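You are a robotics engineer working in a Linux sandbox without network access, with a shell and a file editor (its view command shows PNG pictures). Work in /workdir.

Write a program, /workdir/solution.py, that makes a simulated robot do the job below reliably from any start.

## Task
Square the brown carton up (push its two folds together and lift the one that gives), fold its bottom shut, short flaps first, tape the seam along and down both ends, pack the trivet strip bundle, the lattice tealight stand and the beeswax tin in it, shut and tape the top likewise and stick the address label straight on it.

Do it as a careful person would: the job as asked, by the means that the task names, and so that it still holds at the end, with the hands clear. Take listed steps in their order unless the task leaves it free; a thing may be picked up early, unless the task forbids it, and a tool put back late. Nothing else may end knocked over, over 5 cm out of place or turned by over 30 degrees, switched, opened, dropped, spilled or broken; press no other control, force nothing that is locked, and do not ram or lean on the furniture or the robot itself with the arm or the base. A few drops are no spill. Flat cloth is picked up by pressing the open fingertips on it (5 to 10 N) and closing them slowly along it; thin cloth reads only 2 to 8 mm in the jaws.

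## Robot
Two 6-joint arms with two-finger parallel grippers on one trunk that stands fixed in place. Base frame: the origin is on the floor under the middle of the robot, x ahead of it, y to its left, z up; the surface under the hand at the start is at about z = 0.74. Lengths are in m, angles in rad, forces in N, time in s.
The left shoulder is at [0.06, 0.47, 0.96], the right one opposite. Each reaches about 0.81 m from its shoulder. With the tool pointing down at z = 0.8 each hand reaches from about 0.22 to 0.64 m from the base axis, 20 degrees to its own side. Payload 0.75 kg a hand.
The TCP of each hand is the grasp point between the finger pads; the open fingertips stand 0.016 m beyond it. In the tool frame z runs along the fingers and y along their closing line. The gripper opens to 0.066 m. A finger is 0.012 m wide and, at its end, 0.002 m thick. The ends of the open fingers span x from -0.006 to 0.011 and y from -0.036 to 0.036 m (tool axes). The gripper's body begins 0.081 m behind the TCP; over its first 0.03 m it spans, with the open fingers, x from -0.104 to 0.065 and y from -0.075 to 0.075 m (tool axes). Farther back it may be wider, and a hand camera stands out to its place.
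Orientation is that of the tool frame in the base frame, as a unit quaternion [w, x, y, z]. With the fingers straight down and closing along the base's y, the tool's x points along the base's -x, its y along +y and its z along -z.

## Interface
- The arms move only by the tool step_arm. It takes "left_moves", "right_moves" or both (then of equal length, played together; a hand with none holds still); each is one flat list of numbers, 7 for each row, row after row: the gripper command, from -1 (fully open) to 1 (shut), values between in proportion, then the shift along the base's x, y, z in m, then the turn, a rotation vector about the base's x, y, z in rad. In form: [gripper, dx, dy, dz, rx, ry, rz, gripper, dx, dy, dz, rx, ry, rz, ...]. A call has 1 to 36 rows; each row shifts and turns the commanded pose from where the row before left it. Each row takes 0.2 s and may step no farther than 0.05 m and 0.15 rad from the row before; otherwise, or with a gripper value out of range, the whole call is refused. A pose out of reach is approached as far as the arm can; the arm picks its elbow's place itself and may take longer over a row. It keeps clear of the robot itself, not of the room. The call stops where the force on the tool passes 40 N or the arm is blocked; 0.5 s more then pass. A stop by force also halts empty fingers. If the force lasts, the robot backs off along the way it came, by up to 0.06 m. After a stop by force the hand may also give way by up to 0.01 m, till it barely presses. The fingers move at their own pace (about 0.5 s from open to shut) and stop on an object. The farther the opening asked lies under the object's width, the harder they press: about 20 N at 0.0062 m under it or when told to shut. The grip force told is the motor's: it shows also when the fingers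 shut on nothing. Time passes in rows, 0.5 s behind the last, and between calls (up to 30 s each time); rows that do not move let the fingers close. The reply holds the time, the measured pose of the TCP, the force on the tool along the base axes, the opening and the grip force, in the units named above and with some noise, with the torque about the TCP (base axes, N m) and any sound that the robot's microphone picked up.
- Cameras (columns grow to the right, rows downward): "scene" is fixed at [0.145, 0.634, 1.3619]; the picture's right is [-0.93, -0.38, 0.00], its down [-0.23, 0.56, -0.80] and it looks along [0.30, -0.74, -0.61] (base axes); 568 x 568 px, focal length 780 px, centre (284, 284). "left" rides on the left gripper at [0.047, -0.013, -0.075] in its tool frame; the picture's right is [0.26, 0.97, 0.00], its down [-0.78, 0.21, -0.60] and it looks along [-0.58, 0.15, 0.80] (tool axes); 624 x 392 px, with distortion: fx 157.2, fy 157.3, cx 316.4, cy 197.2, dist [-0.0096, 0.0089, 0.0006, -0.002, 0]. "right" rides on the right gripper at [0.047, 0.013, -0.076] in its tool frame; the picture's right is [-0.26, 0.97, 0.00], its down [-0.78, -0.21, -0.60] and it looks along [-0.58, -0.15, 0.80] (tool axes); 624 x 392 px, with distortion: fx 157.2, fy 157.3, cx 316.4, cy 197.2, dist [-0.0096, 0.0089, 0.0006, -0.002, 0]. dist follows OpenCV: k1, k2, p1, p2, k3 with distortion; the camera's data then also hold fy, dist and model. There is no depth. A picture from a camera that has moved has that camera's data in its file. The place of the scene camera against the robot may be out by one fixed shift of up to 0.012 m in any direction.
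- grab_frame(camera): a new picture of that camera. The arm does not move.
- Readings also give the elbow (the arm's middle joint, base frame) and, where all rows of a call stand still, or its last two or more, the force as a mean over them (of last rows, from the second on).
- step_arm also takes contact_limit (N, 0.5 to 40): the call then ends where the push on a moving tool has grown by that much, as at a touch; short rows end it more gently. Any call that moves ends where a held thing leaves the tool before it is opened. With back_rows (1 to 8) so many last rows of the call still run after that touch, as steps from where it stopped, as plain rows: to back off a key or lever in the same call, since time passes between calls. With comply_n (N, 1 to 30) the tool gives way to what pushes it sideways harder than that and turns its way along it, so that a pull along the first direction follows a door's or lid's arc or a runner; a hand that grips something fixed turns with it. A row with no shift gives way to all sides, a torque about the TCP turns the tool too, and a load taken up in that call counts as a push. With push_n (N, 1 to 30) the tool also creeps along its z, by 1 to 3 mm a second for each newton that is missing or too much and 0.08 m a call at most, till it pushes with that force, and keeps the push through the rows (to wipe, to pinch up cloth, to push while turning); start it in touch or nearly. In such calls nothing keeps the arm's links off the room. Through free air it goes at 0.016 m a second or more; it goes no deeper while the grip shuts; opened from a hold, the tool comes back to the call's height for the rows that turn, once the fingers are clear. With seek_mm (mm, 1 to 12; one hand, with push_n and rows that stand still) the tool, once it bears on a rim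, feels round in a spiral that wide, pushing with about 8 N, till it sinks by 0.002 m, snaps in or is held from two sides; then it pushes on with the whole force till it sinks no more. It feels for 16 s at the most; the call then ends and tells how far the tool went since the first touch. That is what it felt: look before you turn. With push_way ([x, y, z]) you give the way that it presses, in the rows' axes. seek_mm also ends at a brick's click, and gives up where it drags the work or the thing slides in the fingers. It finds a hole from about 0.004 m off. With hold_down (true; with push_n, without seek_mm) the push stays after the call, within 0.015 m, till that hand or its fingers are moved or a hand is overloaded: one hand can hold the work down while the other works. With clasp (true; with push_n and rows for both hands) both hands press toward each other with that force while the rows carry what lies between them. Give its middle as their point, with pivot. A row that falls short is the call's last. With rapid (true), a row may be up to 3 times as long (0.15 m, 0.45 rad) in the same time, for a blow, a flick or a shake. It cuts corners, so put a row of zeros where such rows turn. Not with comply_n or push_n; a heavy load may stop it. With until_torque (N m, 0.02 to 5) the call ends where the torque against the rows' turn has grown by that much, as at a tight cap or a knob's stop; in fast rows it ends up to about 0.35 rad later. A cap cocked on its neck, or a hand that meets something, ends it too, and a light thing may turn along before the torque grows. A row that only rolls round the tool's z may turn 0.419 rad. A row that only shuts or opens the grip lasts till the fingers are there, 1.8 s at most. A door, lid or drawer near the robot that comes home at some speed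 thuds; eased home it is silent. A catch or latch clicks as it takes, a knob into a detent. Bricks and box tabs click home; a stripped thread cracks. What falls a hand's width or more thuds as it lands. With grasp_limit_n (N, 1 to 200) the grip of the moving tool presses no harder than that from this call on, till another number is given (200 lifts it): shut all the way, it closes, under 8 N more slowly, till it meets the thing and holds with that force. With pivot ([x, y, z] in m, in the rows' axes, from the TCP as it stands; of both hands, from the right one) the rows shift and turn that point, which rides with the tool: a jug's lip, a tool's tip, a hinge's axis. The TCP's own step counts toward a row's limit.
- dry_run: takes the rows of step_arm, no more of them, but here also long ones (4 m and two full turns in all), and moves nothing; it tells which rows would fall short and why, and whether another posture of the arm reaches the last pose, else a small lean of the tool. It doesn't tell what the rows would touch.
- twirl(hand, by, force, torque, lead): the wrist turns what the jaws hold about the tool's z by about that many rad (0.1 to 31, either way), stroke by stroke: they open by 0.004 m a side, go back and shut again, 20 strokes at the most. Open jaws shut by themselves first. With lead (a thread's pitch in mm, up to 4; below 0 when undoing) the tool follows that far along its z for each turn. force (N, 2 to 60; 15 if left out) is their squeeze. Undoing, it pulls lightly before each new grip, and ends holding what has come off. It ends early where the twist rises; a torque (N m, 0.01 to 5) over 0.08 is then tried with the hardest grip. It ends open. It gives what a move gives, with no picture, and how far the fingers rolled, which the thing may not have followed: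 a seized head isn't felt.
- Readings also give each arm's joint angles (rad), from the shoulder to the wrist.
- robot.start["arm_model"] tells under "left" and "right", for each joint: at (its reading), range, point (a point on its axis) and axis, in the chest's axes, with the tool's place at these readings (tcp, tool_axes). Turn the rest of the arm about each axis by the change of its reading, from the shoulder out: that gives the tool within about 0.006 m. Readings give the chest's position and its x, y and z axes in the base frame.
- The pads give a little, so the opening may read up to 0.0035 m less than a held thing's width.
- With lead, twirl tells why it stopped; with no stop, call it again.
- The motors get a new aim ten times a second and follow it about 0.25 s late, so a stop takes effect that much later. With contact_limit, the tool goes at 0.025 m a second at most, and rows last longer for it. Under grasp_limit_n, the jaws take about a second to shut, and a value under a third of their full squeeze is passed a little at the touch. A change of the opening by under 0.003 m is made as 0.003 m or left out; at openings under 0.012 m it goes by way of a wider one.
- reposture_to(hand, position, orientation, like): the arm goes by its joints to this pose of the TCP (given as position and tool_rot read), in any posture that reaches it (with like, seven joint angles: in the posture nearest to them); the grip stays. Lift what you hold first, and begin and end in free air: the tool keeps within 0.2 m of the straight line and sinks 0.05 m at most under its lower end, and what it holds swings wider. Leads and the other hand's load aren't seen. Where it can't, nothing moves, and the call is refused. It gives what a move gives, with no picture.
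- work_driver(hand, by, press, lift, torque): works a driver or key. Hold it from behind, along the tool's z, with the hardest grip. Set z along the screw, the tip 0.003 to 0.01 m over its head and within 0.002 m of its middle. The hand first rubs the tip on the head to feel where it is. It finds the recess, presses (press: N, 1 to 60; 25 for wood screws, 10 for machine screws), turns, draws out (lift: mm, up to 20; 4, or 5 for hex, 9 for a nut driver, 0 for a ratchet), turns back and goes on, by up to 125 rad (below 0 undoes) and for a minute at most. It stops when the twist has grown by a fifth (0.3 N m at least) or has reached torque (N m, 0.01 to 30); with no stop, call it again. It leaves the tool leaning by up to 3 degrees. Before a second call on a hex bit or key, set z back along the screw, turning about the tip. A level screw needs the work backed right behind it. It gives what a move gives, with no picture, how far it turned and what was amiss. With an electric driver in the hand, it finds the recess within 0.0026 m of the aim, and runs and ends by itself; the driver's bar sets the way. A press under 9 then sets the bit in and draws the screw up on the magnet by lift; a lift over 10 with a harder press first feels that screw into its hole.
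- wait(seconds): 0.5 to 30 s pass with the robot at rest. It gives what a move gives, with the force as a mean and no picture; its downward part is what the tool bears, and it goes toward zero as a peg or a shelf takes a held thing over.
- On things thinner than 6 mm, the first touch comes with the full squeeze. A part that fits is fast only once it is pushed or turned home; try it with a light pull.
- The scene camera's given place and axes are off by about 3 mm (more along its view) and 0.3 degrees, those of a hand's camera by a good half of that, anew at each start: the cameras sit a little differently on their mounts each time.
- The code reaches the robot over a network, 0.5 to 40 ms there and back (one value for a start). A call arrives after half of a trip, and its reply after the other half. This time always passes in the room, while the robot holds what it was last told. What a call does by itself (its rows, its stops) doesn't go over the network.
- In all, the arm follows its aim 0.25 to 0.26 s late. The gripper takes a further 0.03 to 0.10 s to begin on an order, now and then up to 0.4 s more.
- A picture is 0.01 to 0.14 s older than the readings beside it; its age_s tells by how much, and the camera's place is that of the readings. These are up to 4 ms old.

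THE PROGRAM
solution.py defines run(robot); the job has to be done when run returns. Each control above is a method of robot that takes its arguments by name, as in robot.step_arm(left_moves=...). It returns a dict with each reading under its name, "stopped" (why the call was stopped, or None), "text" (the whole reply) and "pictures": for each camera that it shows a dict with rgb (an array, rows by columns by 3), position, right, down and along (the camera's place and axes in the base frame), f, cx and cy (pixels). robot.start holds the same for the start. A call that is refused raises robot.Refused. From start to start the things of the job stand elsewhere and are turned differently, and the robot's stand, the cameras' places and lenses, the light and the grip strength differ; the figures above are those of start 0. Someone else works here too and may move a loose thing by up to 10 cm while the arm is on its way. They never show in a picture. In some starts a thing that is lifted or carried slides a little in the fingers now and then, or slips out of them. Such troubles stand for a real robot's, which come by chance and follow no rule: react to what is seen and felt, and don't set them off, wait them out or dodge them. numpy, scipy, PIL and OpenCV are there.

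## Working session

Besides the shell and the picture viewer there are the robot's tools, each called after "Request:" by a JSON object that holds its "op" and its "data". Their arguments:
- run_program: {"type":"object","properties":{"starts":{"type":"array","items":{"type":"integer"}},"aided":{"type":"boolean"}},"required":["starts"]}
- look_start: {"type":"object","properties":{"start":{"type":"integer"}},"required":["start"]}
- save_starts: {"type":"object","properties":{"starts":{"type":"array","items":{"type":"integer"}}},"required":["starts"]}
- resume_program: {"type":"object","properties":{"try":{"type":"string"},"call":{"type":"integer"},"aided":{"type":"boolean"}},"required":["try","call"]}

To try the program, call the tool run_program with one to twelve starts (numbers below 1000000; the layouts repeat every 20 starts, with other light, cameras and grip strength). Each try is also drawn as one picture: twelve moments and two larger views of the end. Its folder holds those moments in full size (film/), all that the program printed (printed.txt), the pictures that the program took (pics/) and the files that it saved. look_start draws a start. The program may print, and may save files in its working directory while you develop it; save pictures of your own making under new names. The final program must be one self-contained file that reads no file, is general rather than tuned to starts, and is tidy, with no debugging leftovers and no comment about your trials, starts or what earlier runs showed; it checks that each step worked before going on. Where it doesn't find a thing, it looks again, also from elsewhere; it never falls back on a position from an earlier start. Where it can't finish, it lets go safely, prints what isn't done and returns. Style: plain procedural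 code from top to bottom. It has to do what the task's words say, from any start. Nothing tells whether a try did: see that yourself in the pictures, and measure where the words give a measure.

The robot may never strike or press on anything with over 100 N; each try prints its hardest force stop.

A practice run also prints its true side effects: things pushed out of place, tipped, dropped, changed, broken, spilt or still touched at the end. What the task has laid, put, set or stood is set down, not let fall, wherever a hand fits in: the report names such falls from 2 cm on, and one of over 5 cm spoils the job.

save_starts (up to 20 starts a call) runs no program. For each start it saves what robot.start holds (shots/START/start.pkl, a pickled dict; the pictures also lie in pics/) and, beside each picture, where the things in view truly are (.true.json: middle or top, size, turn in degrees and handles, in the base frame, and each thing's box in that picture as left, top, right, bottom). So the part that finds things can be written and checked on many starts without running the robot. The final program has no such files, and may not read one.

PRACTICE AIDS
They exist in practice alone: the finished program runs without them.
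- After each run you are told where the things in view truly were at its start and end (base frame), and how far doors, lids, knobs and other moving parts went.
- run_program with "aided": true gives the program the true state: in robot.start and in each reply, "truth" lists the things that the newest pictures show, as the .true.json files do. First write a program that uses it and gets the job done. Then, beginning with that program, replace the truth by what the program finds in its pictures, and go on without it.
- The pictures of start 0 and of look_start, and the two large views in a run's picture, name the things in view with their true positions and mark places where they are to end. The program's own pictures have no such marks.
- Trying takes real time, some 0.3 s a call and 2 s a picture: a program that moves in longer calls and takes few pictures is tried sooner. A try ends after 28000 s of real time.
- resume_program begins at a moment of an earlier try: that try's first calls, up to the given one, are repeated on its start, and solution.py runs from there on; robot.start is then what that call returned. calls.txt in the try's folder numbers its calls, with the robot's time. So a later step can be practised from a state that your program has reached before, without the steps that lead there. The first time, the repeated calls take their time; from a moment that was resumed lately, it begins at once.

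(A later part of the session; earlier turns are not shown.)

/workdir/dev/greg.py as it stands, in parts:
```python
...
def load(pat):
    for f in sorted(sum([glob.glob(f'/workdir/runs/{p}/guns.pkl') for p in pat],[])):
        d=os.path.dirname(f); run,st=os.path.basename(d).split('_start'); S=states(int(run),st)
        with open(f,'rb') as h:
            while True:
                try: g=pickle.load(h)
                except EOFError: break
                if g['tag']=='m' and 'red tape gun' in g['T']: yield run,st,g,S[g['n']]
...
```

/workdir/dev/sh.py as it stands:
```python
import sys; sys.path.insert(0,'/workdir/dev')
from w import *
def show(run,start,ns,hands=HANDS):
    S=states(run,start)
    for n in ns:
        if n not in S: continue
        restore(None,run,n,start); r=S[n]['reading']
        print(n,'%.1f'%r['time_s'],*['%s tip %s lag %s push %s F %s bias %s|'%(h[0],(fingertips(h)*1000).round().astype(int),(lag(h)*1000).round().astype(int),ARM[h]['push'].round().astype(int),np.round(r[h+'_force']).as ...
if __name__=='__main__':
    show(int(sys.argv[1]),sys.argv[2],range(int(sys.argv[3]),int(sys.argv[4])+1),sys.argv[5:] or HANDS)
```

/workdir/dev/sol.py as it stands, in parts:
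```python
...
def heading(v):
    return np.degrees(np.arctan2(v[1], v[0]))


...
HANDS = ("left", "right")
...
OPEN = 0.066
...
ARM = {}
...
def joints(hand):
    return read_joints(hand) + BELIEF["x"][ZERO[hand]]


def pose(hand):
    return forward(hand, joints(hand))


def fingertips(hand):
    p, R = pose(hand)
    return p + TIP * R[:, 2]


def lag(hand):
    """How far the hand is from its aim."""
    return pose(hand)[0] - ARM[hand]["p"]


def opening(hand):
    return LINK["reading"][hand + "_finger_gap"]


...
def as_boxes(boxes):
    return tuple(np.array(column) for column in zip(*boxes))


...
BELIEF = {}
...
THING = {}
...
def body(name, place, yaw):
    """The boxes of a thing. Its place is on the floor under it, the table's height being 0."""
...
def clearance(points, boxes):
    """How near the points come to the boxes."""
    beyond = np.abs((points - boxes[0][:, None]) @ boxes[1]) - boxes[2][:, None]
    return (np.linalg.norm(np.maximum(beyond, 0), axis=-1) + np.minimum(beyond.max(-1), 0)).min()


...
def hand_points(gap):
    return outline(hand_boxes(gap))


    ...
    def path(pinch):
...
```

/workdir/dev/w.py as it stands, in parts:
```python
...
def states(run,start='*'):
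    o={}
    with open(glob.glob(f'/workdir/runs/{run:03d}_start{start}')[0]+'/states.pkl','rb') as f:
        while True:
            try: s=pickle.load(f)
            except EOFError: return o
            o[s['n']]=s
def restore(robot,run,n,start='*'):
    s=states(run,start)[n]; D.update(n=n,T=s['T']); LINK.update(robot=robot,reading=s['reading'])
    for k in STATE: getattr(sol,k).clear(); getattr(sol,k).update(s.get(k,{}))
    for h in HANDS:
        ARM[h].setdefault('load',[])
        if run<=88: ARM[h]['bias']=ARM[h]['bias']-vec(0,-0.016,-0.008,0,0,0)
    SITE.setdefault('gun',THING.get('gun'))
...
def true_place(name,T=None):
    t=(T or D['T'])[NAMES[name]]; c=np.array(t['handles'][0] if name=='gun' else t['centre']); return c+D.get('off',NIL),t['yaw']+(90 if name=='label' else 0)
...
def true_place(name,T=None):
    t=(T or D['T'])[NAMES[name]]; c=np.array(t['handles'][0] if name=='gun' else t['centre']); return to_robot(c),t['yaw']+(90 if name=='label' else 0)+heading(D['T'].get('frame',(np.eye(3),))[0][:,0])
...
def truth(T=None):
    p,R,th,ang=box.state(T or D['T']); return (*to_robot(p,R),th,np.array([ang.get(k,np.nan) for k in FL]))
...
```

```bash
cd /workdir; dev/f 91 25 | cut -c1-200 | sed -n '1,200p' | grep -n -E "roll_over|RETRY|STOP|Trying|held|felt" | head -30; python3 dev/sh.py 91 25 352 379
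```

```text
3: STOP 35 step_arm stopped in row 5 left hand: the force on the tool passed its limit at 43 N the readings are from after the stop; the commanded pose is now the measured 
25:roll_over n=115 0.316 -0.173 0.815 yaw -91 c 88 f -0 0 -0 1 0 -1 1 0 | err -2 1 1 a 0.6 c 0
26: felt {'left': -0.0002588481619575861 'right': 0.0008591340731836008}
27: held ['left' [-2 -1 -2] 'right' [1 -2 -0]]
28:roll_over n=129 0.321 -0.170 0.861 yaw -89 c 88 f -0 1 -0 1 1 -1 1 -3 | err -1 -2 -0 a 0.3 c 0
29:MARK roll_over call 129 t 255.4
96:roll_over n=342 0.328 -0.170 0.863 yaw -86 c 89 f 1 0 0 0 90 90 90 90 | err -2 -1 1 a 0.4 c 0
97: felt {'left': -0.0019119905453647652 'right': 0.0040994260848476235}
98: held ['left' [-1 -0 -3] 'right' [-2 1 -0]]
99:roll_over n=358 0.324 -0.172 0.814 yaw -88 c 89 f 1 0 -0 0 90 90 90 90 | err -4 -0 1 a 0.7 c 0
100:MARK roll_over call 358 t 705.1
101:roll_over n=363 0.326 -0.172 0.814 yaw -89 c 89 f 1 -0 1 0 90 90 90 90 | err -2 -0 -0 a 0.4 c 0
102: felt {'left': -0.0007945673677780818 'right': 0.0023942186326226834}
103: held ['left' [-2 -1 -1] 'right' [-4 2 1]]
104:roll_over n=378 0.320 -0.170 0.792 yaw -90 c 89 f 1 -0 1 0 90 90 90 90 | err 47 4 -34 a 41.8 c 0
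105:Trying again as the carton is not to be seen where it should be.
106: RETRY at call 378 ['roll_over' 1549 'look' 1024]
108:Trying again as the carton is not to be seen where it should be.
109: RETRY at call 393 ['recover' 2172 'look_from_above' 1034 'look' 1024]
112:MARK roll_over call 404 t 793.1
114:Trying again as the carton is not to be seen where it should be.
115: RETRY at call 408 ['turn_carton' 1669 'approach' 1589 'look' 1024]
119:Trying again as the carton is not to be seen where it should be.
120: RETRY at call 424 ['turn_carton' 1669 'approach' 1589 'look' 1024]
124:Trying again as the carton is not to be seen where it should be.
125: RETRY at call 440 ['turn_carton' 1669 'approach' 1589 'look' 1024]
129:Trying again as the carton is not to be seen where it should be.
130: RETRY at call 456 ['turn_carton' 1669 'approach' 1589 'look' 1024]
135: RETRY at call 472 ['fill' 2230 'insist' 2187 'turn_carton' 1669 'approach' 1589 'look' 1024]
352 700.7 l tip [316 -65 875] lag [-2 -2 -2] push [ 0 -7  0] F [-4 12  3] bias [-4 -1  3]| r tip [ 320 -283  877] lag [2 0 0] push [0 7 0] F [-2 -7  4] bias [1 1 6]|
353 702.0 l tip [319 -65 864] lag [ 1 -2  5] push [ 0 -7  0] F [-3 12  5] bias [-4 -1  3]| r tip [ 323 -284  861] lag [ 5 -1  2] push [0 7 0] F [-1 -7  7] bias [1 1 6]|
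354 703.1 l tip [315 -43 862] lag [-2  0  0] push [0 0 0] F [ 2 -6 -6] bias [-4 -1  3]| r tip [ 320 -302  860] lag [ 3  0 -2] push [0 0 0] F [-2  1 -4] bias [1 1 6]|
355 704.0 l tip [314 -39 892] lag [-4 -1  1] push [0 0 0] F [ 4 -4 -6] bias [-4 -1  3]| r tip [ 318 -308  890] lag [ 1  0 -2] push [0 0 0] F [ 4  0 -5] bias [1 1 6]|
356 705.1 l tip [317  15 961] lag [-1 -2 -1] push [0 0 0] F [ 3 -5 -4] bias [ 1  0 -1]| r tip [ 319 -362  961] lag [2 1 0] push [0 0 0] F [ 0  1 -5] bias [ 1 -2  5]|
357 705.1 l tip [317  15 961] lag [-1 -2 -1] push [0 0 0] F [ 3 -5 -4] bias [ 4 -2 -1]| r tip [ 319 -362  961] lag [2 1 0] push [0 0 0] F [ 0  1 -5] bias [-1 -2  7]|
358 705.1 l tip [317  15 961] lag [-1 -2 -1] push [0 0 0] F [ 3 -5 -4] bias [ 4 -2 -1]| r tip [ 319 -362  961] lag [ 2  1 -1] push [0 0 0] F [ 0  1 -5] bias [-1 -2  7]|
359 714.4 l tip [ 286   63 1322] lag [-65  54 352] push [0 0 0] F [0 0 2] bias [ 4 -2 -1]| r tip [ 336 -291 1190] lag [-30  59 232] push [0 0 0] F [ 0 -1 -1] bias [-1 -2  7]|
360 717.7 l tip [356   9 964] lag [3 2 1] push [0 0 0] F [0 0 2] bias [ 4 -2 -1]| r tip [ 364 -349  965] lag [-2  1  3] push [0 0 0] F [1 0 2] bias [-1 -2  7]|
361 718.6 l tip [354  -4 914] lag [ 1 -1  2] push [0 0 0] F [-3  5  3] bias [-1 -1  3]| r tip [ 366 -340  915] lag [0 0 3] push [0 0 0] F [-3  0  3] bias [-2  6  3]|
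362 718.6 l tip [354  -4 914] lag [ 1 -1  2] push [0 0 0] F [-3  5  3] bias [-1 -2  8]| r tip [ 366 -340  915] lag [0 0 3] push [0 0 0] F [-3  0  3] bias [-1 11  2]|
363 718.6 l tip [354  -4 914] lag [ 1 -1  2] push [0 0 0] F [-3  5  3] bias [-1 -2  8]| r tip [ 366 -340  915] lag [0 0 3] push [0 0 0] F [-3  0  3] bias [-1 11  2]|
364 721.0 l tip [357 -39 894] lag [ 0 -1  2] push [0 0 0] F [-4  4  3] bias [-1 -2  8]| r tip [ 363 -305  892] lag [-3  0  0] push [0 0 0] F [ 1 -2  2] bias [-1 11  2]|
365 722.0 l tip [358 -43 863] lag [0 0 1] push [0 0 0] F [-2  5  4] bias [-1 -1 10]| r tip [ 368 -300  861] lag [ 3  0 -1] push [0 0 0] F [-3  0  3] bias [ 0 13 -4]|
366 722.6 l tip [358 -43 862] lag [1 0 0] push [0 0 0] F [-3  5  4] bias [-1  2  8]| r tip [ 363 -299  860] lag [-2  1 -2] push [0 0 0] F [ 4  0 -5] bias [-1  8 11]|
367 723.4 l tip [358 -43 862] lag [1 0 0] push [0 0 0] F [-3  3  4] bias [-1  2  8]| r tip [ 366 -300  861] lag [ 1  0 -1] push [0 0 0] F [-1  0 -5] bias [-3  0 10]|
368 724.9 l tip [366 -64 861] lag [ 7  7 -1] push [0 0 0] F [-6 18  7] bias [-1  2  8]| r tip [ 370 -282  863] lag [  4 -10   1] push [0 0 0] F [  4 -10  -4] bias [-3  0 10]|
369 725.8 l tip [360 -63 862] lag [2 1 0] push [ 0 -7  0] F [ 6 -1 -6] bias [-1  2  8]| r tip [ 364 -282  862] lag [-2  0  0] push [0 7 0] F [-1 -5 -3] bias [-3  0 10]|
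370 727.5 l tip [356 -65 944] lag [-2 -1 -5] push [ 0 -7  0] F [ 5  0 -6] bias [-1  2  8]| r tip [ 360 -283  947] lag [-5  0 -2] push [0 7 0] F [ 5 -6 -6] bias [-3  0 10]|
371 731.2 l tip [270 -62 926] lag [-2 -1 -1] push [ 0 -7  0] F [ 6 -3 -5] bias [-1  2  8]| r tip [ 267 -280  928] lag [-4  2  1] push [0 7 0] F [ 3 -4 -5] bias [-3  0 10]|
372 733.1 l tip [276 -67 848] lag [ 4 -6 14] push [ 0 -7  0] F [-4 14  9] bias [-1  2  8]| r tip [ 275 -286  840] lag [ 2 -3  5] push [0 7 0] F [ -4 -12  11] bias [-3  0 10]|
373 734.4 l tip [279 -67 829] lag [ 7 -6 12] push [ 0 -7  0] F [-4 12  8] bias [-1  2  8]| r tip [ 275 -285  821] lag [ 3 -3  4] push [0 7 0] F [ -2 -10  11] bias [-3  0 10]|
374 735.5 l tip [272 -40 817] lag [ 1  1 -2] push [0 0 0] F [ 3 -5 -6] bias [-1  2  8]| r tip [ 273 -302  819] lag [0 0 0] push [0 0 0] F [-2  1 -5] bias [-3  0 10]|
375 736.4 l tip [270 -36 846] lag [-1  0 -3] push [0 0 0] F [ 2 -4 -6] bias [-1  2  8]| r tip [ 270 -307  849] lag [-2  1 -1] push [0 0 0] F [ 2  0 -8] bias [-3  0 10]|
376 737.5 l tip [271  18 918] lag [-1 -1 -2] push [0 0 0] F [ 3 -4 -6] bias [-1 -1  7]| r tip [ 271 -362  919] lag [-1  0  0] push [0 0 0] F [-1  0 -5] bias [-2 -4  6]|
377 737.5 l tip [271  18 918] lag [-1 -1 -2] push [0 0 0] F [ 3 -4 -6] bias [ 1 -5  8]| r tip [ 271 -362  919] lag [-1  0  0] push [0 0 0] F [-1  0 -5] bias [-1  1  3]|
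378 737.5 l tip [271  18 918] lag [-1 -1 -2] push [0 0 0] F [ 3 -4 -6] bias [ 1 -5  8]| r tip [ 271 -362  919] lag [-1  0  0] push [0 0 0] F [-1  0 -5] bias [-1  1  3]|
379 748.3 l tip [269  47 944] lag [-2  0  0] push [0 0 0] F [ 3 -5 -5] bias [ 1 -5  8]| r tip [ 271 -363  921] lag [-1 -1  1] push [0 0 0] F [ 0  2 -4] bias [-1  1  3]|
```

```bash
cd /workdir; ls runs/091_start48 runs/091_start48/pics | head -70; python3 - <<'E'
import sys; sys.path.insert(0,'/workdir/dev')
from w import *
S=states(91,48)
for n in (28,32,46,57):
    print(n,{k:(v[0].round(3),round(float(v[1]))) for k,v in S[n]['THING'].items()})
    for k,t in S[n]['T'].items():
        if k!='frame' and any(w in k for w in('trivet','tin','stand','label','feeder')): print('    ',k,t['centre'],t['yaw'],t.get('tilt'),t['size'])
E
```

```text
runs/091_start48:
calls.txt
film
film.png
pics
printed.txt
solution.py
states.pkl

runs/091_start48/pics:
000_left.json
000_left.png
000_right.json
000_right.png
000_scene.json
000_scene.png
004_left.json
004_left.png
006_left.json
006_left.png
009_left.json
009_left.png
011_left.json
011_left.png
014_left.json
014_left.png
015_scene.json
015_scene.png
019_right.json
019_right.png
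023_right.json
023_right.png
026_right.json
026_right.png
029_right.json
029_right.png
031_right.json
031_right.png
034_right.json
034_right.png
035_scene.json
035_scene.png
042_left.json
042_left.png
065_left.json
065_left.png
069_left.json
069_left.png
073_left.json
073_left.png
078_left.json
078_left.png
083_left.json
083_left.png
086_left.json
086_left.png
090_left.json
090_left.png
095_left.json
095_left.png
100_left.json
100_left.png
104_left.json
104_left.png
108_left.json
108_left.png
113_left.json
113_left.png
118_left.json
118_left.png
28 {'trivet': (array([0.425, 0.004, 0.   ]), -74), 'stand': (array([ 0.494, -0.178,  0.   ]), 34), 'tin': (array([0.301, 0.053, 0.   ]), 0), 'label': (array([0.526, 0.114, 0.   ]), 4), 'leaflet': (array([ 0.599, -0.238,  0.   ]), -1), 'gun': (array([ 0.404, -0.662,  0.   ]), 5)}
     trivet strip bundle [0.428, 0.003, 0.749] 106.0 0 [0.14, 0.042, 0.019]
     lattice tealight stand [0.494, -0.18, 0.76] 123.0 0 [0.052, 0.052, 0.04]
     beeswax tin [0.302, 0.051, 0.75] -141.0 0 [0.05, 0.05, 0.02]
     address label [0.527, 0.112, 0.815] -86.0 0 [0.076, 0.114, 0.0]
     label feeder [0.553, 0.114, 0.777] -86.0 0 [0.12, 0.118, 0.075]
32 {'trivet': (array([0.425, 0.004, 0.   ]), -74), 'stand': (array([ 0.494, -0.178,  0.   ]), 34), 'tin': (array([0.301, 0.053, 0.   ]), 0), 'label': (array([0.526, 0.114, 0.   ]), 4), 'leaflet': (array([ 0.599, -0.238,  0.   ]), -1), 'gun': (array([ 0.404, -0.662,  0.   ]), 5)}
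     trivet strip bundle [0.428, 0.003, 0.749] 106.0 0 [0.14, 0.042, 0.019]
     lattice tealight stand [0.494, -0.18, 0.76] 123.0 0 [0.052, 0.052, 0.04]
     beeswax tin [0.302, 0.051, 0.75] -141.0 0 [0.05, 0.05, 0.02]
     address label [0.527, 0.112, 0.815] -86.0 0 [0.076, 0.114, 0.0]
     label feeder [0.553, 0.114, 0.777] -86.0 0 [0.12, 0.118, 0.075]
46 {'trivet': (array([0.422, 0.051, 0.   ]), 0), 'stand': (array([ 0.494, -0.178,  0.   ]), 34), 'tin': (array([0.301, 0.053, 0.   ]), 0), 'label': (array([0.526, 0.114, 0.   ]), 4), 'leaflet': (array([ 0.599, -0.238,  0.   ]), -1), 'gun': (array([ 0.404, -0.662,  0.   ]), 5)}
     trivet strip bundle [0.428, 0.003, 0.749] 106.0 0 [0.14, 0.042, 0.019]
     lattice tealight stand [0.494, -0.18, 0.76] 123.0 0 [0.052, 0.052, 0.04]
     beeswax tin [0.302, 0.051, 0.75] -141.0 0 [0.05, 0.05, 0.02]
     address label [0.527, 0.112, 0.815] -86.0 0 [0.076, 0.114, 0.0]
     label feeder [0.553, 0.114, 0.777] -86.0 0 [0.12, 0.118, 0.075]
57 {'trivet': (array([0.42 , 0.032, 0.   ]), 35), 'stand': (array([ 0.494, -0.178,  0.   ]), 34), 'tin': (array([0.301, 0.053, 0.   ]), 0), 'label': (array([0.526, 0.114, 0.   ]), 4), 'leaflet': (array([ 0.599, -0.238,  0.   ]), -1), 'gun': (array([ 0.404, -0.662,  0.   ]), 5)}
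     trivet strip bundle [0.415, 0.038, 0.785] 46.0 32 [0.14, 0.042, 0.019]
     lattice tealight stand [0.494, -0.18, 0.76] 123.0 0 [0.052, 0.052, 0.04]
     beeswax tin [0.302, 0.051, 0.75] -141.0 0 [0.05, 0.05, 0.02]
     address label [0.527, 0.112, 0.815] -86.0 0 [0.076, 0.114, 0.0]
     label feeder [0.553, 0.114, 0.777] -86.0 0 [0.12, 0.118, 0.075]
```

```bash
cd /workdir; cat dev/mont.py; python3 dev/mont.py /tmp/a.png 2 1 runs/091_start48/pics/042_left.png runs/091_start48/pics/065_left.png runs/091_start48/pics/069_left.png runs/091_start48/pics/073_left.png
```

```text
import sys
from PIL import Image, ImageDraw
import os
# usage: mont.py out cols scale files...
out,cols,sc=sys.argv[1],int(sys.argv[2]),float(sys.argv[3]); fs=sys.argv[4:]
ims=[Image.open(f).convert('RGB') for f in fs]
w=int(max(i.width for i in ims)*sc);h=int(max(i.height for i in ims)*sc)
W=Image.new('RGB',(w*min(cols,len(ims)),h*((len(ims)+cols-1)//cols)))
for k,(i,f) in enumerate(zip(ims,fs)):
    i=i.resize((int(i.width*sc),int(i.height*sc)),Image.LANCZOS)
    ImageDraw.Draw(i).text((3,3),os.path.basename(f)[:-4],fill=(0,255,255))
    W.paste(i,(w*(k%cols),h*(k//cols)))
W.save(out)
```

View /tmp/a.png

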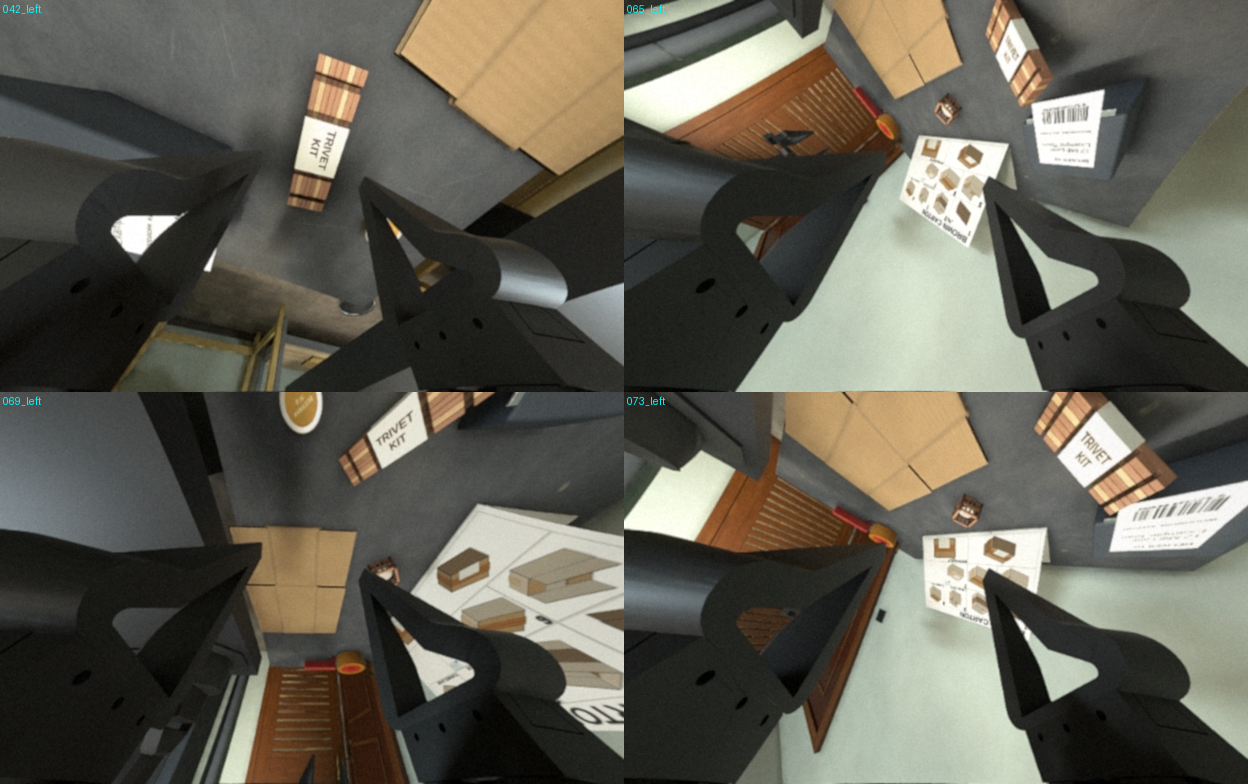

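```bash
cd /workdir; python3 dev/sh.py 91 25 29 40 left; python3 - <<'E'
import sys; sys.path.insert(0,'/workdir/dev')
from w import *
S=states(91,25)
for n in (28,32,35,36):
    restore(None,91,n,25)
    print(n,{k:(v[0].round(3),round(float(v[1]))) for k,v in S[n]['THING'].items() if k=='trivet'},true_place('trivet'),joints('left').round(2),ARM['left']['q'].round(2),pose('left')[1][:,2].round(2),heading(pose('left')[1][:,1]).round(),opening('left'))
print(BELIEF['x'][:12].round(3), S[28]['T']['frame'])
E
ls runs/091_start25/film; grep -n "" runs/091_start25/calls.txt | sed -n '30,37p' | cut -c1-200
```

```text
29 73.4 l tip [ 400   96 1148] lag [ 9  8 14] push [0 0 0] F [ 1 -1 -1] bias [ 7 -2 18]|
30 76.5 l tip [414 154 968] lag [-1  5 -1] push [0 0 0] F [-1 -1  2] bias [ 7 -2 18]|
31 78.0 l tip [414 154 821] lag [-1  5  0] push [0 0 0] F [1 0 4] bias [ 8  8 11]|
32 78.0 l tip [414 154 821] lag [-1  5  0] push [0 0 0] F [1 0 4] bias [ 8 18  2]|
33 78.9 l tip [413 150 822] lag [-1  2  1] push [0 0 0] F [ 2 -1  0] bias [ 8 18  2]|
34 79.6 l tip [414 146 822] lag [ 1 -2  1] push [0 0 0] F [-6  3  2] bias [ 4 22 -4]|
35 81.3 l tip [409 143 775] lag [-4 -5 23] push [0 0 0] F [-3  3  2] bias [ 4 22 -4]|
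36 82.2 l tip [410 140 778] lag [ 2 -3  4] push [0 0 0] F [-4  2  2] bias [ 4 22 -4]|
37 84.7 l tip [416 139 969] lag [ 7 -4 -1] push [0 0 0] F [-1  0 -4] bias [ 4 22 -4]|
38 86.8 l tip [ 290   71 1132] lag [ 8 -2 -1] push [0 0 0] F [ 1 -1 -4] bias [ 4 12  6]|
39 91.3 l tip [ 389  111 1028] lag [ 2 -2  0] push [0 0 0] F [ 0 -1  3] bias [-1  2 16]|
40 91.3 l tip [ 389  111 1028] lag [ 2 -2  0] push [0 0 0] F [ 0 -1  3] bias [-8 -8 26]|
28 {'trivet': (array([0.416, 0.159, 0.   ]), 85)} (array([0.417 , 0.1604, 0.749 ]), np.float64(84.4863239158018)) [-0.68 -0.1   1.72 -0.66  0.61 -1.82] [-0.7  -0.1   1.75 -0.7   0.6  -1.7 ] [ 0.4  -0.78 -0.49] -169.0 0.066
32 {'trivet': (array([0.416, 0.159, 0.   ]), 85)} (array([0.417 , 0.1604, 0.749 ]), np.float64(84.4863239158018)) [-0.4   0.52  1.91 -1.23  0.85 -0.97] [-0.4   0.54  1.89 -1.25  0.87 -0.94] [-0.05 -0.75 -0.66] 176.0 0.066
35 {'trivet': (array([0.414, 0.158, 0.   ]), 85)} (array([0.417 , 0.1604, 0.749 ]), np.float64(84.4863239158018)) [-0.41  0.67  1.88 -1.36  0.86 -0.71] [-0.41  0.72  1.87 -1.39  0.83 -0.74] [-0.08 -0.77 -0.63] 172.0 0.0647
36 {'trivet': (array([0.414, 0.158, 0.   ]), 85)} (array([0.417 , 0.1604, 0.749 ]), np.float64(84.4863239158018)) [-0.41  0.67  1.88 -1.39  0.87 -0.71] [-0.41  0.67  1.88 -1.36  0.86 -0.71] [-0.08 -0.79 -0.61] 172.0 0.0518
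[ 0.03  -0.004 -0.006 -0.054  0.017 -0.031  0.005  0.001  0.    -0.    -0.034 -0.054] (array([[ 1.    , -0.0085,  0.    ],
       [ 0.0085,  1.    ,  0.    ],
       [ 0.    ,  0.    ,  1.    ]]), array([ 0.0073, -0.0001,  0.    ]))
00_0s.png
01_36s.png
02_52s.png
03_110s.png
04_167s.png
05_212s.png
06_295s.png
07_413s.png
08_581s.png
09_812s.png
10_908s.png
11_1024s.png
30:30 76.5 s step_arm
31:31 78.0 s step_arm
32:32 78.0 s grab_frame
33:33 78.9 s step_arm
34:34 79.6 s step_arm
35:35 81.3 s step_arm
36:36 82.2 s step_arm
37:37 84.7 s step_arm
```

```bash
cd /workdir; python3 - <<'E'
import sys; sys.path.insert(0,'/workdir/dev')
from w import *
S=states(91,25)
print({k:(v[0].round(3),round(float(v[1]))) for k,v in S[32]['THING'].items()})
for k,t in S[32]['T'].items():
    if k!='frame' and not any(w in k for w in('flap','wall')): print('    ',k,t.get('centre'),t.get('yaw'),t.get('tilt'),t.get('size'))
restore(None,91,35,25)
p,R=pose('left'); P=hand_points(OPEN)@R.T+p
for name in THING:
    B=as_boxes(body(name,*THING[name])); print(name,round(clearance(P,B),4), 'aim',round(clearance(hand_points(OPEN)@ARM['left']['R'].T+ARM['left']['p'],B),4))
print(P[:,2].min(), S[35]['reading']['text'][:900])
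E
ls runs/091_start25/pics | grep png | sed -n 15,22p; python3 dev/mont.py /tmp/a.png 2 1 runs/091_start25/pics/04*_left.png runs/091_start25/film/02_52s.png
```

```text
{'trivet': (array([0.416, 0.159, 0.   ]), 85), 'stand': (array([0.444, 0.01 , 0.   ]), 6), 'tin': (array([0.346, 0.099, 0.   ]), 0), 'label': (array([0.532, 0.143, 0.   ]), 17), 'leaflet': (array([ 0.624, -0.179,  0.   ]), 0), 'gun': (array([ 0.357, -0.593,  0.   ]), 27)}
     trivet strip bundle [0.411, 0.157, 0.749] 84.0 0 [0.14, 0.042, 0.019]
     brown carton inside None -79.0 None [0.198, 0.128]
     lattice tealight stand [0.438, 0.007, 0.76] 8.0 0 [0.052, 0.052, 0.04]
     beeswax tin [0.339, 0.096, 0.75] -4.0 0 [0.05, 0.05, 0.02]
     address label [0.526, 0.139, 0.815] -73.0 0 [0.076, 0.114, 0.0]
     red tape gun [0.421, -0.54, 0.769] 26.0 0 [0.307, 0.125, 0.058]
     label feeder [0.551, 0.147, 0.777] -73.0 0 [0.12, 0.118, 0.075]
     brown carton [0.272, -0.1, 0.742] -79.0 0 [0.21, 0.101, 0.004]
     leaflet [0.713, -0.184, 0.873] -91.0 0 [0.42, 0.193, 0.265]
trivet 0.0156 aim 0.0095
stand 0.0937 aim 0.0995
tin 0.0311 aim 0.0289
label 0.0066 aim 0.0076
leaflet 0.2074 aim 0.2029
gun 0.5703 aim 0.5765
0.7665125425023771 time_s: 81.3
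left_position: [0.3949, 0.1516, 0.7752]
left_tool_rot: [-0.299, -0.551, 0.726, -0.282]
left_force: [-3.4, 2.8, 2.1]
left_moment: [-0.16, -0.73, 0.39]
left_finger_gap: 0.0647
left_grip_force: 0.0
left_joint angles: [0.442, 0.67, 0.0, 1.888, 1.311, 0.843, 0.681]
left_elbow: [0.2711, 0.3699, 1.158]
right_position: [0.3873, -0.4918, 1.0488]
right_tool_rot: [0.101, 0.495, 0.863, -0.004]
right_force: [1.8, 0.3, 2.1]
right_moment: [-0.02, 0.1, -0.07]
right_finger_gap: 0.066
right_grip_force: 0.1
right_joint angles: [-0.002, -0.215, 0.0, 1.857, -0.108, 1.328, 1.056]
right_elbow: [0.054, -0.4701, 1.2661]
left joints allow a turn about the tool's z of: [3.665, -2.269]
chest position: [-0.0001, 0.0002, 0.9601]
chest axes: [[1.0, -0.0001, 0.0003], [0.0001, 1.0, -0.0001], [-0.0003, 0.0001, 1.0]]
stops so far: 1, the hardest at 43 N
stopped in row 5 (left hand): the force on the tool pass
034_right.png
035_scene.png
041_left.png
052_left.png
056_left.png
061_left.png
066_left.png
091_left.png
```

View /tmp/a.png

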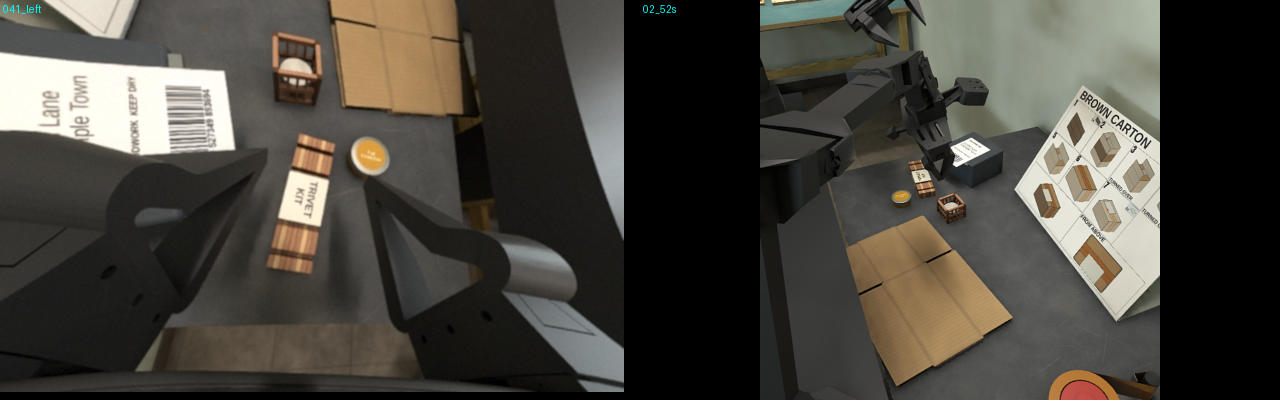

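```bash
cd /workdir; cat dev/dsum; cat dev/dall.py | head -60; cat > /tmp/t1.py <<'E'
import sys; sys.path.insert(0,'/workdir/dev')
from w import *
import pickle
L=pickle.load(open('/workdir/dev/layouts.pkl','rb'))
print(type(L), list(L)[:3] if isinstance(L,dict) else len(L))
k=list(L)[0]; print({a:type(b) for a,b in L[k].items()} if isinstance(L[k],dict) else L[k])
E
python3 /tmp/t1.py | cut -c1-600
```

```text
#!/bin/bash
export OMP_NUM_THREADS=1 OPENBLAS_NUM_THREADS=1; cd /workdir
A=""; B=""; k=0; for n in ${@:-$(seq 0 19)}; do if [ $((k%2)) = 0 ]; then A="$A $n"; else B="$B $n"; fi; k=$((k+1)); done
(python3 dev/dall.py $A > /tmp/a1.txt &  python3 dev/dall.py $B > /tmp/a2.txt; wait); cat /tmp/a1.txt /tmp/a2.txt | sort -n | python3 -c "
import sys,re
for l in sys.stdin:
    P=l.split('|'); o=P[0].strip()
    for p in P[1:]:
        m=re.match(r'(\w+) room (\S+?)([lr]) lim (\S+) r (\S+) hh (\S+) body (\S+)(.*)',p)
        if m[1] in('room','fill'): o+=' '+m[1]+'['+' '.join(re.findall(r'[lr]:[a-z]{3}',p))+']'
        if 'FAIL' in p or float(m[2])<(-4 if m[1] in('top','tape2') else -1 if m[1]=='open' else 2) or float(m[4])<-0.01 or float(m[6])<10: o+='\n     '+re.sub(r'[lr]:[a-z]{3}\S+ \S+ lean\d+','',p.strip())[:230]
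    print(o)
"
"""whole job on the fake robot"""
import sys; sys.path.insert(0,'/workdir/dev')
from dry import *
D['warn']=0.003
notes=[]
_pp=sol.pick_and_put
def pp(hand,n,path,target):
    D['ignore']=(n,); B=obstacles(n)
    notes.append('%s:%s(%.2f,%.2f) %d/%d lean%d'%(hand[0],n[:3],*path[-1][0][:2],hand_room(*path[1],B)*1000,hand_room(*path[-1],B,hand_points(GOODS[n][1]+0.008))*1000,np.degrees(np.arccos(-path[1][1][2,2])))); return _pp(hand,n,path,target)
sol.pick_and_put=pp
def wrapn(f,ign=()):
    def g():
        notes.clear(); D['ignore']=ign; f(); return ' '.join(notes)
    return g
def unpack():
    for g in GOODS: THING.pop(g)
def shut():
    sol.print=lambda *a,**k:0
sol.insist=lambda step,*a,**k:step(*a)
ALL=dict(room=wrapn(lambda:make_room(plan_site())),open=wrapn(open_folds),stand=wrapn(lambda:roll_over(onto_flaps,-Z)),bottom=wrapn(sol.fold_bottom),tape=wrapn(sol.tape_seam,('gun',)),over=wrapn(sol.turn_over),fill=wrapn(sol.fill),up=unpack,top=wrapn(sol.fold_shut),tape2=wrapn(sol.tape_seam,('gun',*GOODS)),label=wrapn(sol.put_label_on,('label',*GOODS)))
if __name__=='__main__':
    for n in map(int,sys.argv[1:]): stages(n,list(ALL.items()))
<class 'dict'> [0, 1, 2]
({'trivet': (array([0.4 , 0.17, 0.  ]), np.int64(54)), 'stand': (array([0.349, 0.036, 0.   ]), np.int64(0)), 'tin': (array([0.262, 0.103, 0.   ]), np.int64(0)), 'label': (array([0.548, 0.119, 0.   ]), np.int64(29)), 'leaflet': (array([ 0.556, -0.178,  0.   ]), np.int64(-6)), 'gun': (array([ 0.36 , -0.568,  0.   ]), np.int64(8))}, array([ 0.4143, -0.2327,  0.746 ]), array([[-0.1937,  0.0004,  0.9811],
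       [-0.9811,  0.0005, -0.1937],
       [-0.0005, -1.    ,  0.0003]]))
```

```bash
cd /workdir; for d in runs/0[6-9]*; do n=$(grep -c "left the tool" $d/printed.txt 2>/dev/null); if [ "$n" != "0" ] && [ -n "$n" ]; then echo "$d $(grep 'left the tool' $d/printed.txt | cut -c1-60 | tr '\n' ';') calls $(wc -l < $d/calls.txt)"; fi; done; echo; ls -d runs/08[3-9]* runs/09* | tr '\n' ' '
```

```text
runs/079_start35    STOP 460 step_arm stopped in row 5 (left hand): the held ;   STOP 526 step_arm stopped in row 5 (left hand): the held ; calls 595
runs/087_start46    STOP 249 step_arm stopped in row 2 (right hand): the held;Trying again, as a move was cut short (stopped in row 2 (rig; calls 406
runs/089_start35    STOP 209 step_arm stopped in row 6 (right hand): the held;Trying again, as a move was cut short (stopped in row 6 (rig;   STOP 331 step_arm stopped in row 1 (right hand): the held;Trying again, as a move was cut short (stopped in row 1 (rig; calls 350
runs/091_start48    STOP 45 step_arm stopped in row 1 (left hand): the held t; calls 135
runs/091_start49    STOP 397 step_arm stopped in row 20 (left hand): the held; calls 995
```

```bash
cd /workdir; python3 - <<'E'
import sys; sys.path.insert(0,'/workdir/dev')
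from w import *
S=states(91,25)
for n in (363,378):
    restore(None,91,n,25); p,R,c,f=truth(); print(n,p.round(3),'top',R[:,2].round(2),'x',R[:,0].round(2),c,f.round())
for st in (25,44,47,50,49):
    S=states(91,st)
    import re
    L=open(f'/workdir/runs/091_start{st}/printed.txt').read()
    n=int(re.findall(r'MARK roll_over call (\d+)',L)[2])
    print(st,n)
    for k in range(n-9,n-3):
        restore(None,91,k,st); r=S[k]['reading']
        print('  ',k,*['%s tip %s lag %s F %s M %s gap %.0f|'%(h[0],(fingertips(h)*1000).round().astype(int),(lag(h)*1000).round().astype(int),np.round(r[h+'_force']).astype(int),np.round(r[h+'_moment'],1)[1],opening(h)*1000) for h in HANDS])
E
```

```text
Traceback (most recent call last):
  File "<stdin>", line 5, in <module>
  File "/workdir/dev/w.py", line 62, in truth
    p,R,th,ang=box.state(T or D['T']); return (*to_robot(p,R),th,np.array([ang.get(k,np.nan) for k in FL]))
               ~~~~~~~~~^^^^^^^^^^^^^
  File "/workdir/dev/box.py", line 19, in state
    ang={k[13:]:t['now'] for k,t in T.items() if 'now' in t}
                                                 ^^^^^^^^^^
ValueError: The truth value of an array with more than one element is ambiguous. Use a.any() or a.all()
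```

```bash
cd /workdir; sed -i "s/for k,t in T.items() if 'now' in t}/for k,t in T.items() if k!='frame' and 'now' in t}/" dev/box.py; python3 - <<'E'
import sys; sys.path.insert(0,'/workdir/dev')
from w import *
S=states(91,25)
for n in (363,378):
    restore(None,91,n,25); p,R,c,f=truth(); print(n,p.round(3),'top',R[:,2].round(2),'x',R[:,0].round(2),c,f.round())
for st in (25,44,47,50):
    S=states(91,st)
    import re
    L=open(f'/workdir/runs/091_start{st}/printed.txt').read()
    n=int(re.findall(r'MARK roll_over call (\d+)',L)[2]) if st!=25 else 378
    print(st,n)
    for k in range(n-10,n-3):
        restore(None,91,k,st); r=S[k]['reading']
        print('  ',k,*['%s tip %s lag %s F %s M %s gap %.0f|'%(h[0],(fingertips(h)*1000).round().astype(int),(lag(h)*1000).round().astype(int),np.round(r[h+'_force']).astype(int),np.round(r[h+'_moment'],1)[1],opening(h)*1000) for h in HANDS])
E
```

```text
363 [ 0.315 -0.173  0.82 ] top [ 0.99  0.   -0.15] x [ 0.   -1.    0.01] 89.0 [-1. -0.  1.  0. 90. 90. 90. 90.]
378 [ 0.272 -0.174  0.827] top [ 0.67 -0.01  0.74] x [-0.02 -1.   -0.  ] 89.0 [ 0.  0.  1.  0. 90. 90. 90. 90.]
25 378
   368 l tip [366 -64 861] lag [ 7  7 -1] F [-6 18  7] M -0.0 gap 31| r tip [ 370 -282  863] lag [  4 -10   1] F [  4 -10  -4] M 0.2 gap 32|
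   369 l tip [360 -63 862] lag [2 1 0] F [ 6 -1 -6] M 0.0 gap 32| r tip [ 364 -282  862] lag [-2  0  0] F [-1 -5 -3] M -0.0 gap 32|
   370 l tip [356 -65 944] lag [-2 -1 -5] F [ 5  0 -6] M 0.0 gap 32| r tip [ 360 -283  947] lag [-5  0 -2] F [ 5 -6 -6] M -0.1 gap 32|
   371 l tip [270 -62 926] lag [-2 -1 -1] F [ 6 -3 -5] M 0.1 gap 32| r tip [ 267 -280  928] lag [-4  2  1] F [ 3 -4 -5] M 0.2 gap 32|
   372 l tip [276 -67 848] lag [ 4 -6 14] F [-4 14  9] M 0.1 gap 32| r tip [ 275 -286  840] lag [ 2 -3  5] F [ -4 -12  11] M 0.1 gap 32|
   373 l tip [279 -67 829] lag [ 7 -6 12] F [-4 12  8] M 0.0 gap 32| r tip [ 275 -285  821] lag [ 3 -3  4] F [ -2 -10  11] M 0.1 gap 32|
   374 l tip [272 -40 817] lag [ 1  1 -2] F [ 3 -5 -6] M 0.0 gap 32| r tip [ 273 -302  819] lag [0 0 0] F [-2  1 -5] M -0.1 gap 32|
44 406
   396 l tip [374 -63 861] lag [10  9  0] F [-6 18  8] M -0.0 gap 31| r tip [ 365 -285  860] lag [  5 -11   0] F [  2 -11  -4] M 0.0 gap 32|
   397 l tip [364 -63 861] lag [1 0 1] F [ 7 -2 -6] M 0.1 gap 32| r tip [ 358 -283  860] lag [-2  1  0] F [-2 -4  1] M -0.0 gap 32|
   398 l tip [361 -64 944] lag [-3 -1 -4] F [ 6 -1 -7] M -0.1 gap 32| r tip [ 356 -284  946] lag [-4  0 -2] F [ 4 -6 -4] M -0.1 gap 32|
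   399 l tip [272 -61 928] lag [ 0 -1  1] F [ 5 -1 -5] M 0.1 gap 32| r tip [ 269 -283  926] lag [-3  0 -1] F [ 4 -5 -3] M 0.1 gap 32|
   400 l tip [275 -62 838] lag [ 3 -2  4] F [-2 11  3] M 0.1 gap 32| r tip [ 272 -283  834] lag [0 0 0] F [-2 -6  4] M 0.1 gap 32|
   401 l tip [274 -62 828] lag [ 3 -3 12] F [-4 18 10] M 0.1 gap 32| r tip [ 273 -284  818] lag [0 0 2] F [-2 -7  9] M 0.2 gap 32|
   402 l tip [271 -40 820] lag [-1  0  1] F [ 3 -5 -6] M 0.1 gap 32| r tip [ 274 -305  819] lag [ 2 -2  0] F [-1  1 -5] M -0.1 gap 32|
47 411
   401 l tip [365 -61 861] lag [11 10 -1] F [-8 19  8] M 0.0 gap 31| r tip [ 361 -283  864] lag [  7 -11   2] F [  3 -13  -4] M 0.0 gap 32|
   402 l tip [359 -61 862] lag [4 0 0] F [ 8 -1 -6] M 0.1 gap 32| r tip [ 354 -282  863] lag [0 0 2] F [-1 -4 -2] M 0.0 gap 32|
   403 l tip [356 -61 945] lag [ 2  1 -3] F [ 6  0 -7] M 0.0 gap 32| r tip [ 353 -283  947] lag [-1  0  0] F [ 3 -6 -6] M -0.0 gap 32|
   404 l tip [271 -58 926] lag [ 0  0 -1] F [ 5  0 -5] M 0.0 gap 32| r tip [ 269 -282  927] lag [-3  1  0] F [ 4 -5 -4] M 0.1 gap 32|
   405 l tip [272 -59 838] lag [0 0 3] F [-2 11  5] M 0.0 gap 32| r tip [ 275 -282  835] lag [2 1 1] F [-4 -7  4] M 0.0 gap 32|
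   406 l tip [275 -61 829] lag [ 3 -2 12] F [-4 16 10] M -0.0 gap 32| r tip [ 276 -283  819] lag [4 0 3] F [-4 -8  8] M 0.1 gap 32|
   407 l tip [272 -38 817] lag [ 0  1 -3] F [ 2 -5 -7] M 0.1 gap 32| r tip [ 277 -303  819] lag [4 0 0] F [-3  2 -4] M -0.1 gap 32|
50 374
   364 l tip [364  -2 865] lag [8 7 1] F [-6 16  7] M -0.1 gap 32| r tip [ 367 -220  860] lag [ 6 -9 -1] F [ -6 -10   3] M -0.1 gap 32|
   365 l tip [358  -2 864] lag [1 0 1] F [ 6  1 -7] M 0.1 gap 31| r tip [ 359 -220  860] lag [-1  0 -2] F [ 4 -5 -2] M 0.1 gap 32|
   366 l tip [356  -2 948] lag [ 0  0 -1] F [ 6  1 -6] M -0.0 gap 31| r tip [ 359 -220  946] lag [-1  0 -1] F [ 5 -6 -5] M -0.1 gap 32|
   367 l tip [268  -3 929] lag [-3 -1  2] F [ 5  0 -5] M 0.1 gap 31| r tip [ 270 -222  927] lag [-3 -1  0] F [ 4 -6 -3] M 0.1 gap 32|
   368 l tip [268  -3 838] lag [-3 -1  4] F [-4 12  5] M 0.1 gap 32| r tip [ 271 -221  834] lag [-2  0  0] F [-4 -6  4] M 0.1 gap 32|
   369 l tip [270  -3 826] lag [-1 -1  9] F [-6 21 13] M 0.1 gap 31| r tip [ 273 -221  821] lag [0 0 4] F [ -5 -11  12] M 0.1 gap 32|
   370 l tip [268  18 819] lag [-3 -1  0] F [ 2 -5 -7] M 0.1 gap 31| r tip [ 274 -242  818] lag [ 0  0 -1] F [ 1  1 -7] M -0.1 gap 32|
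```

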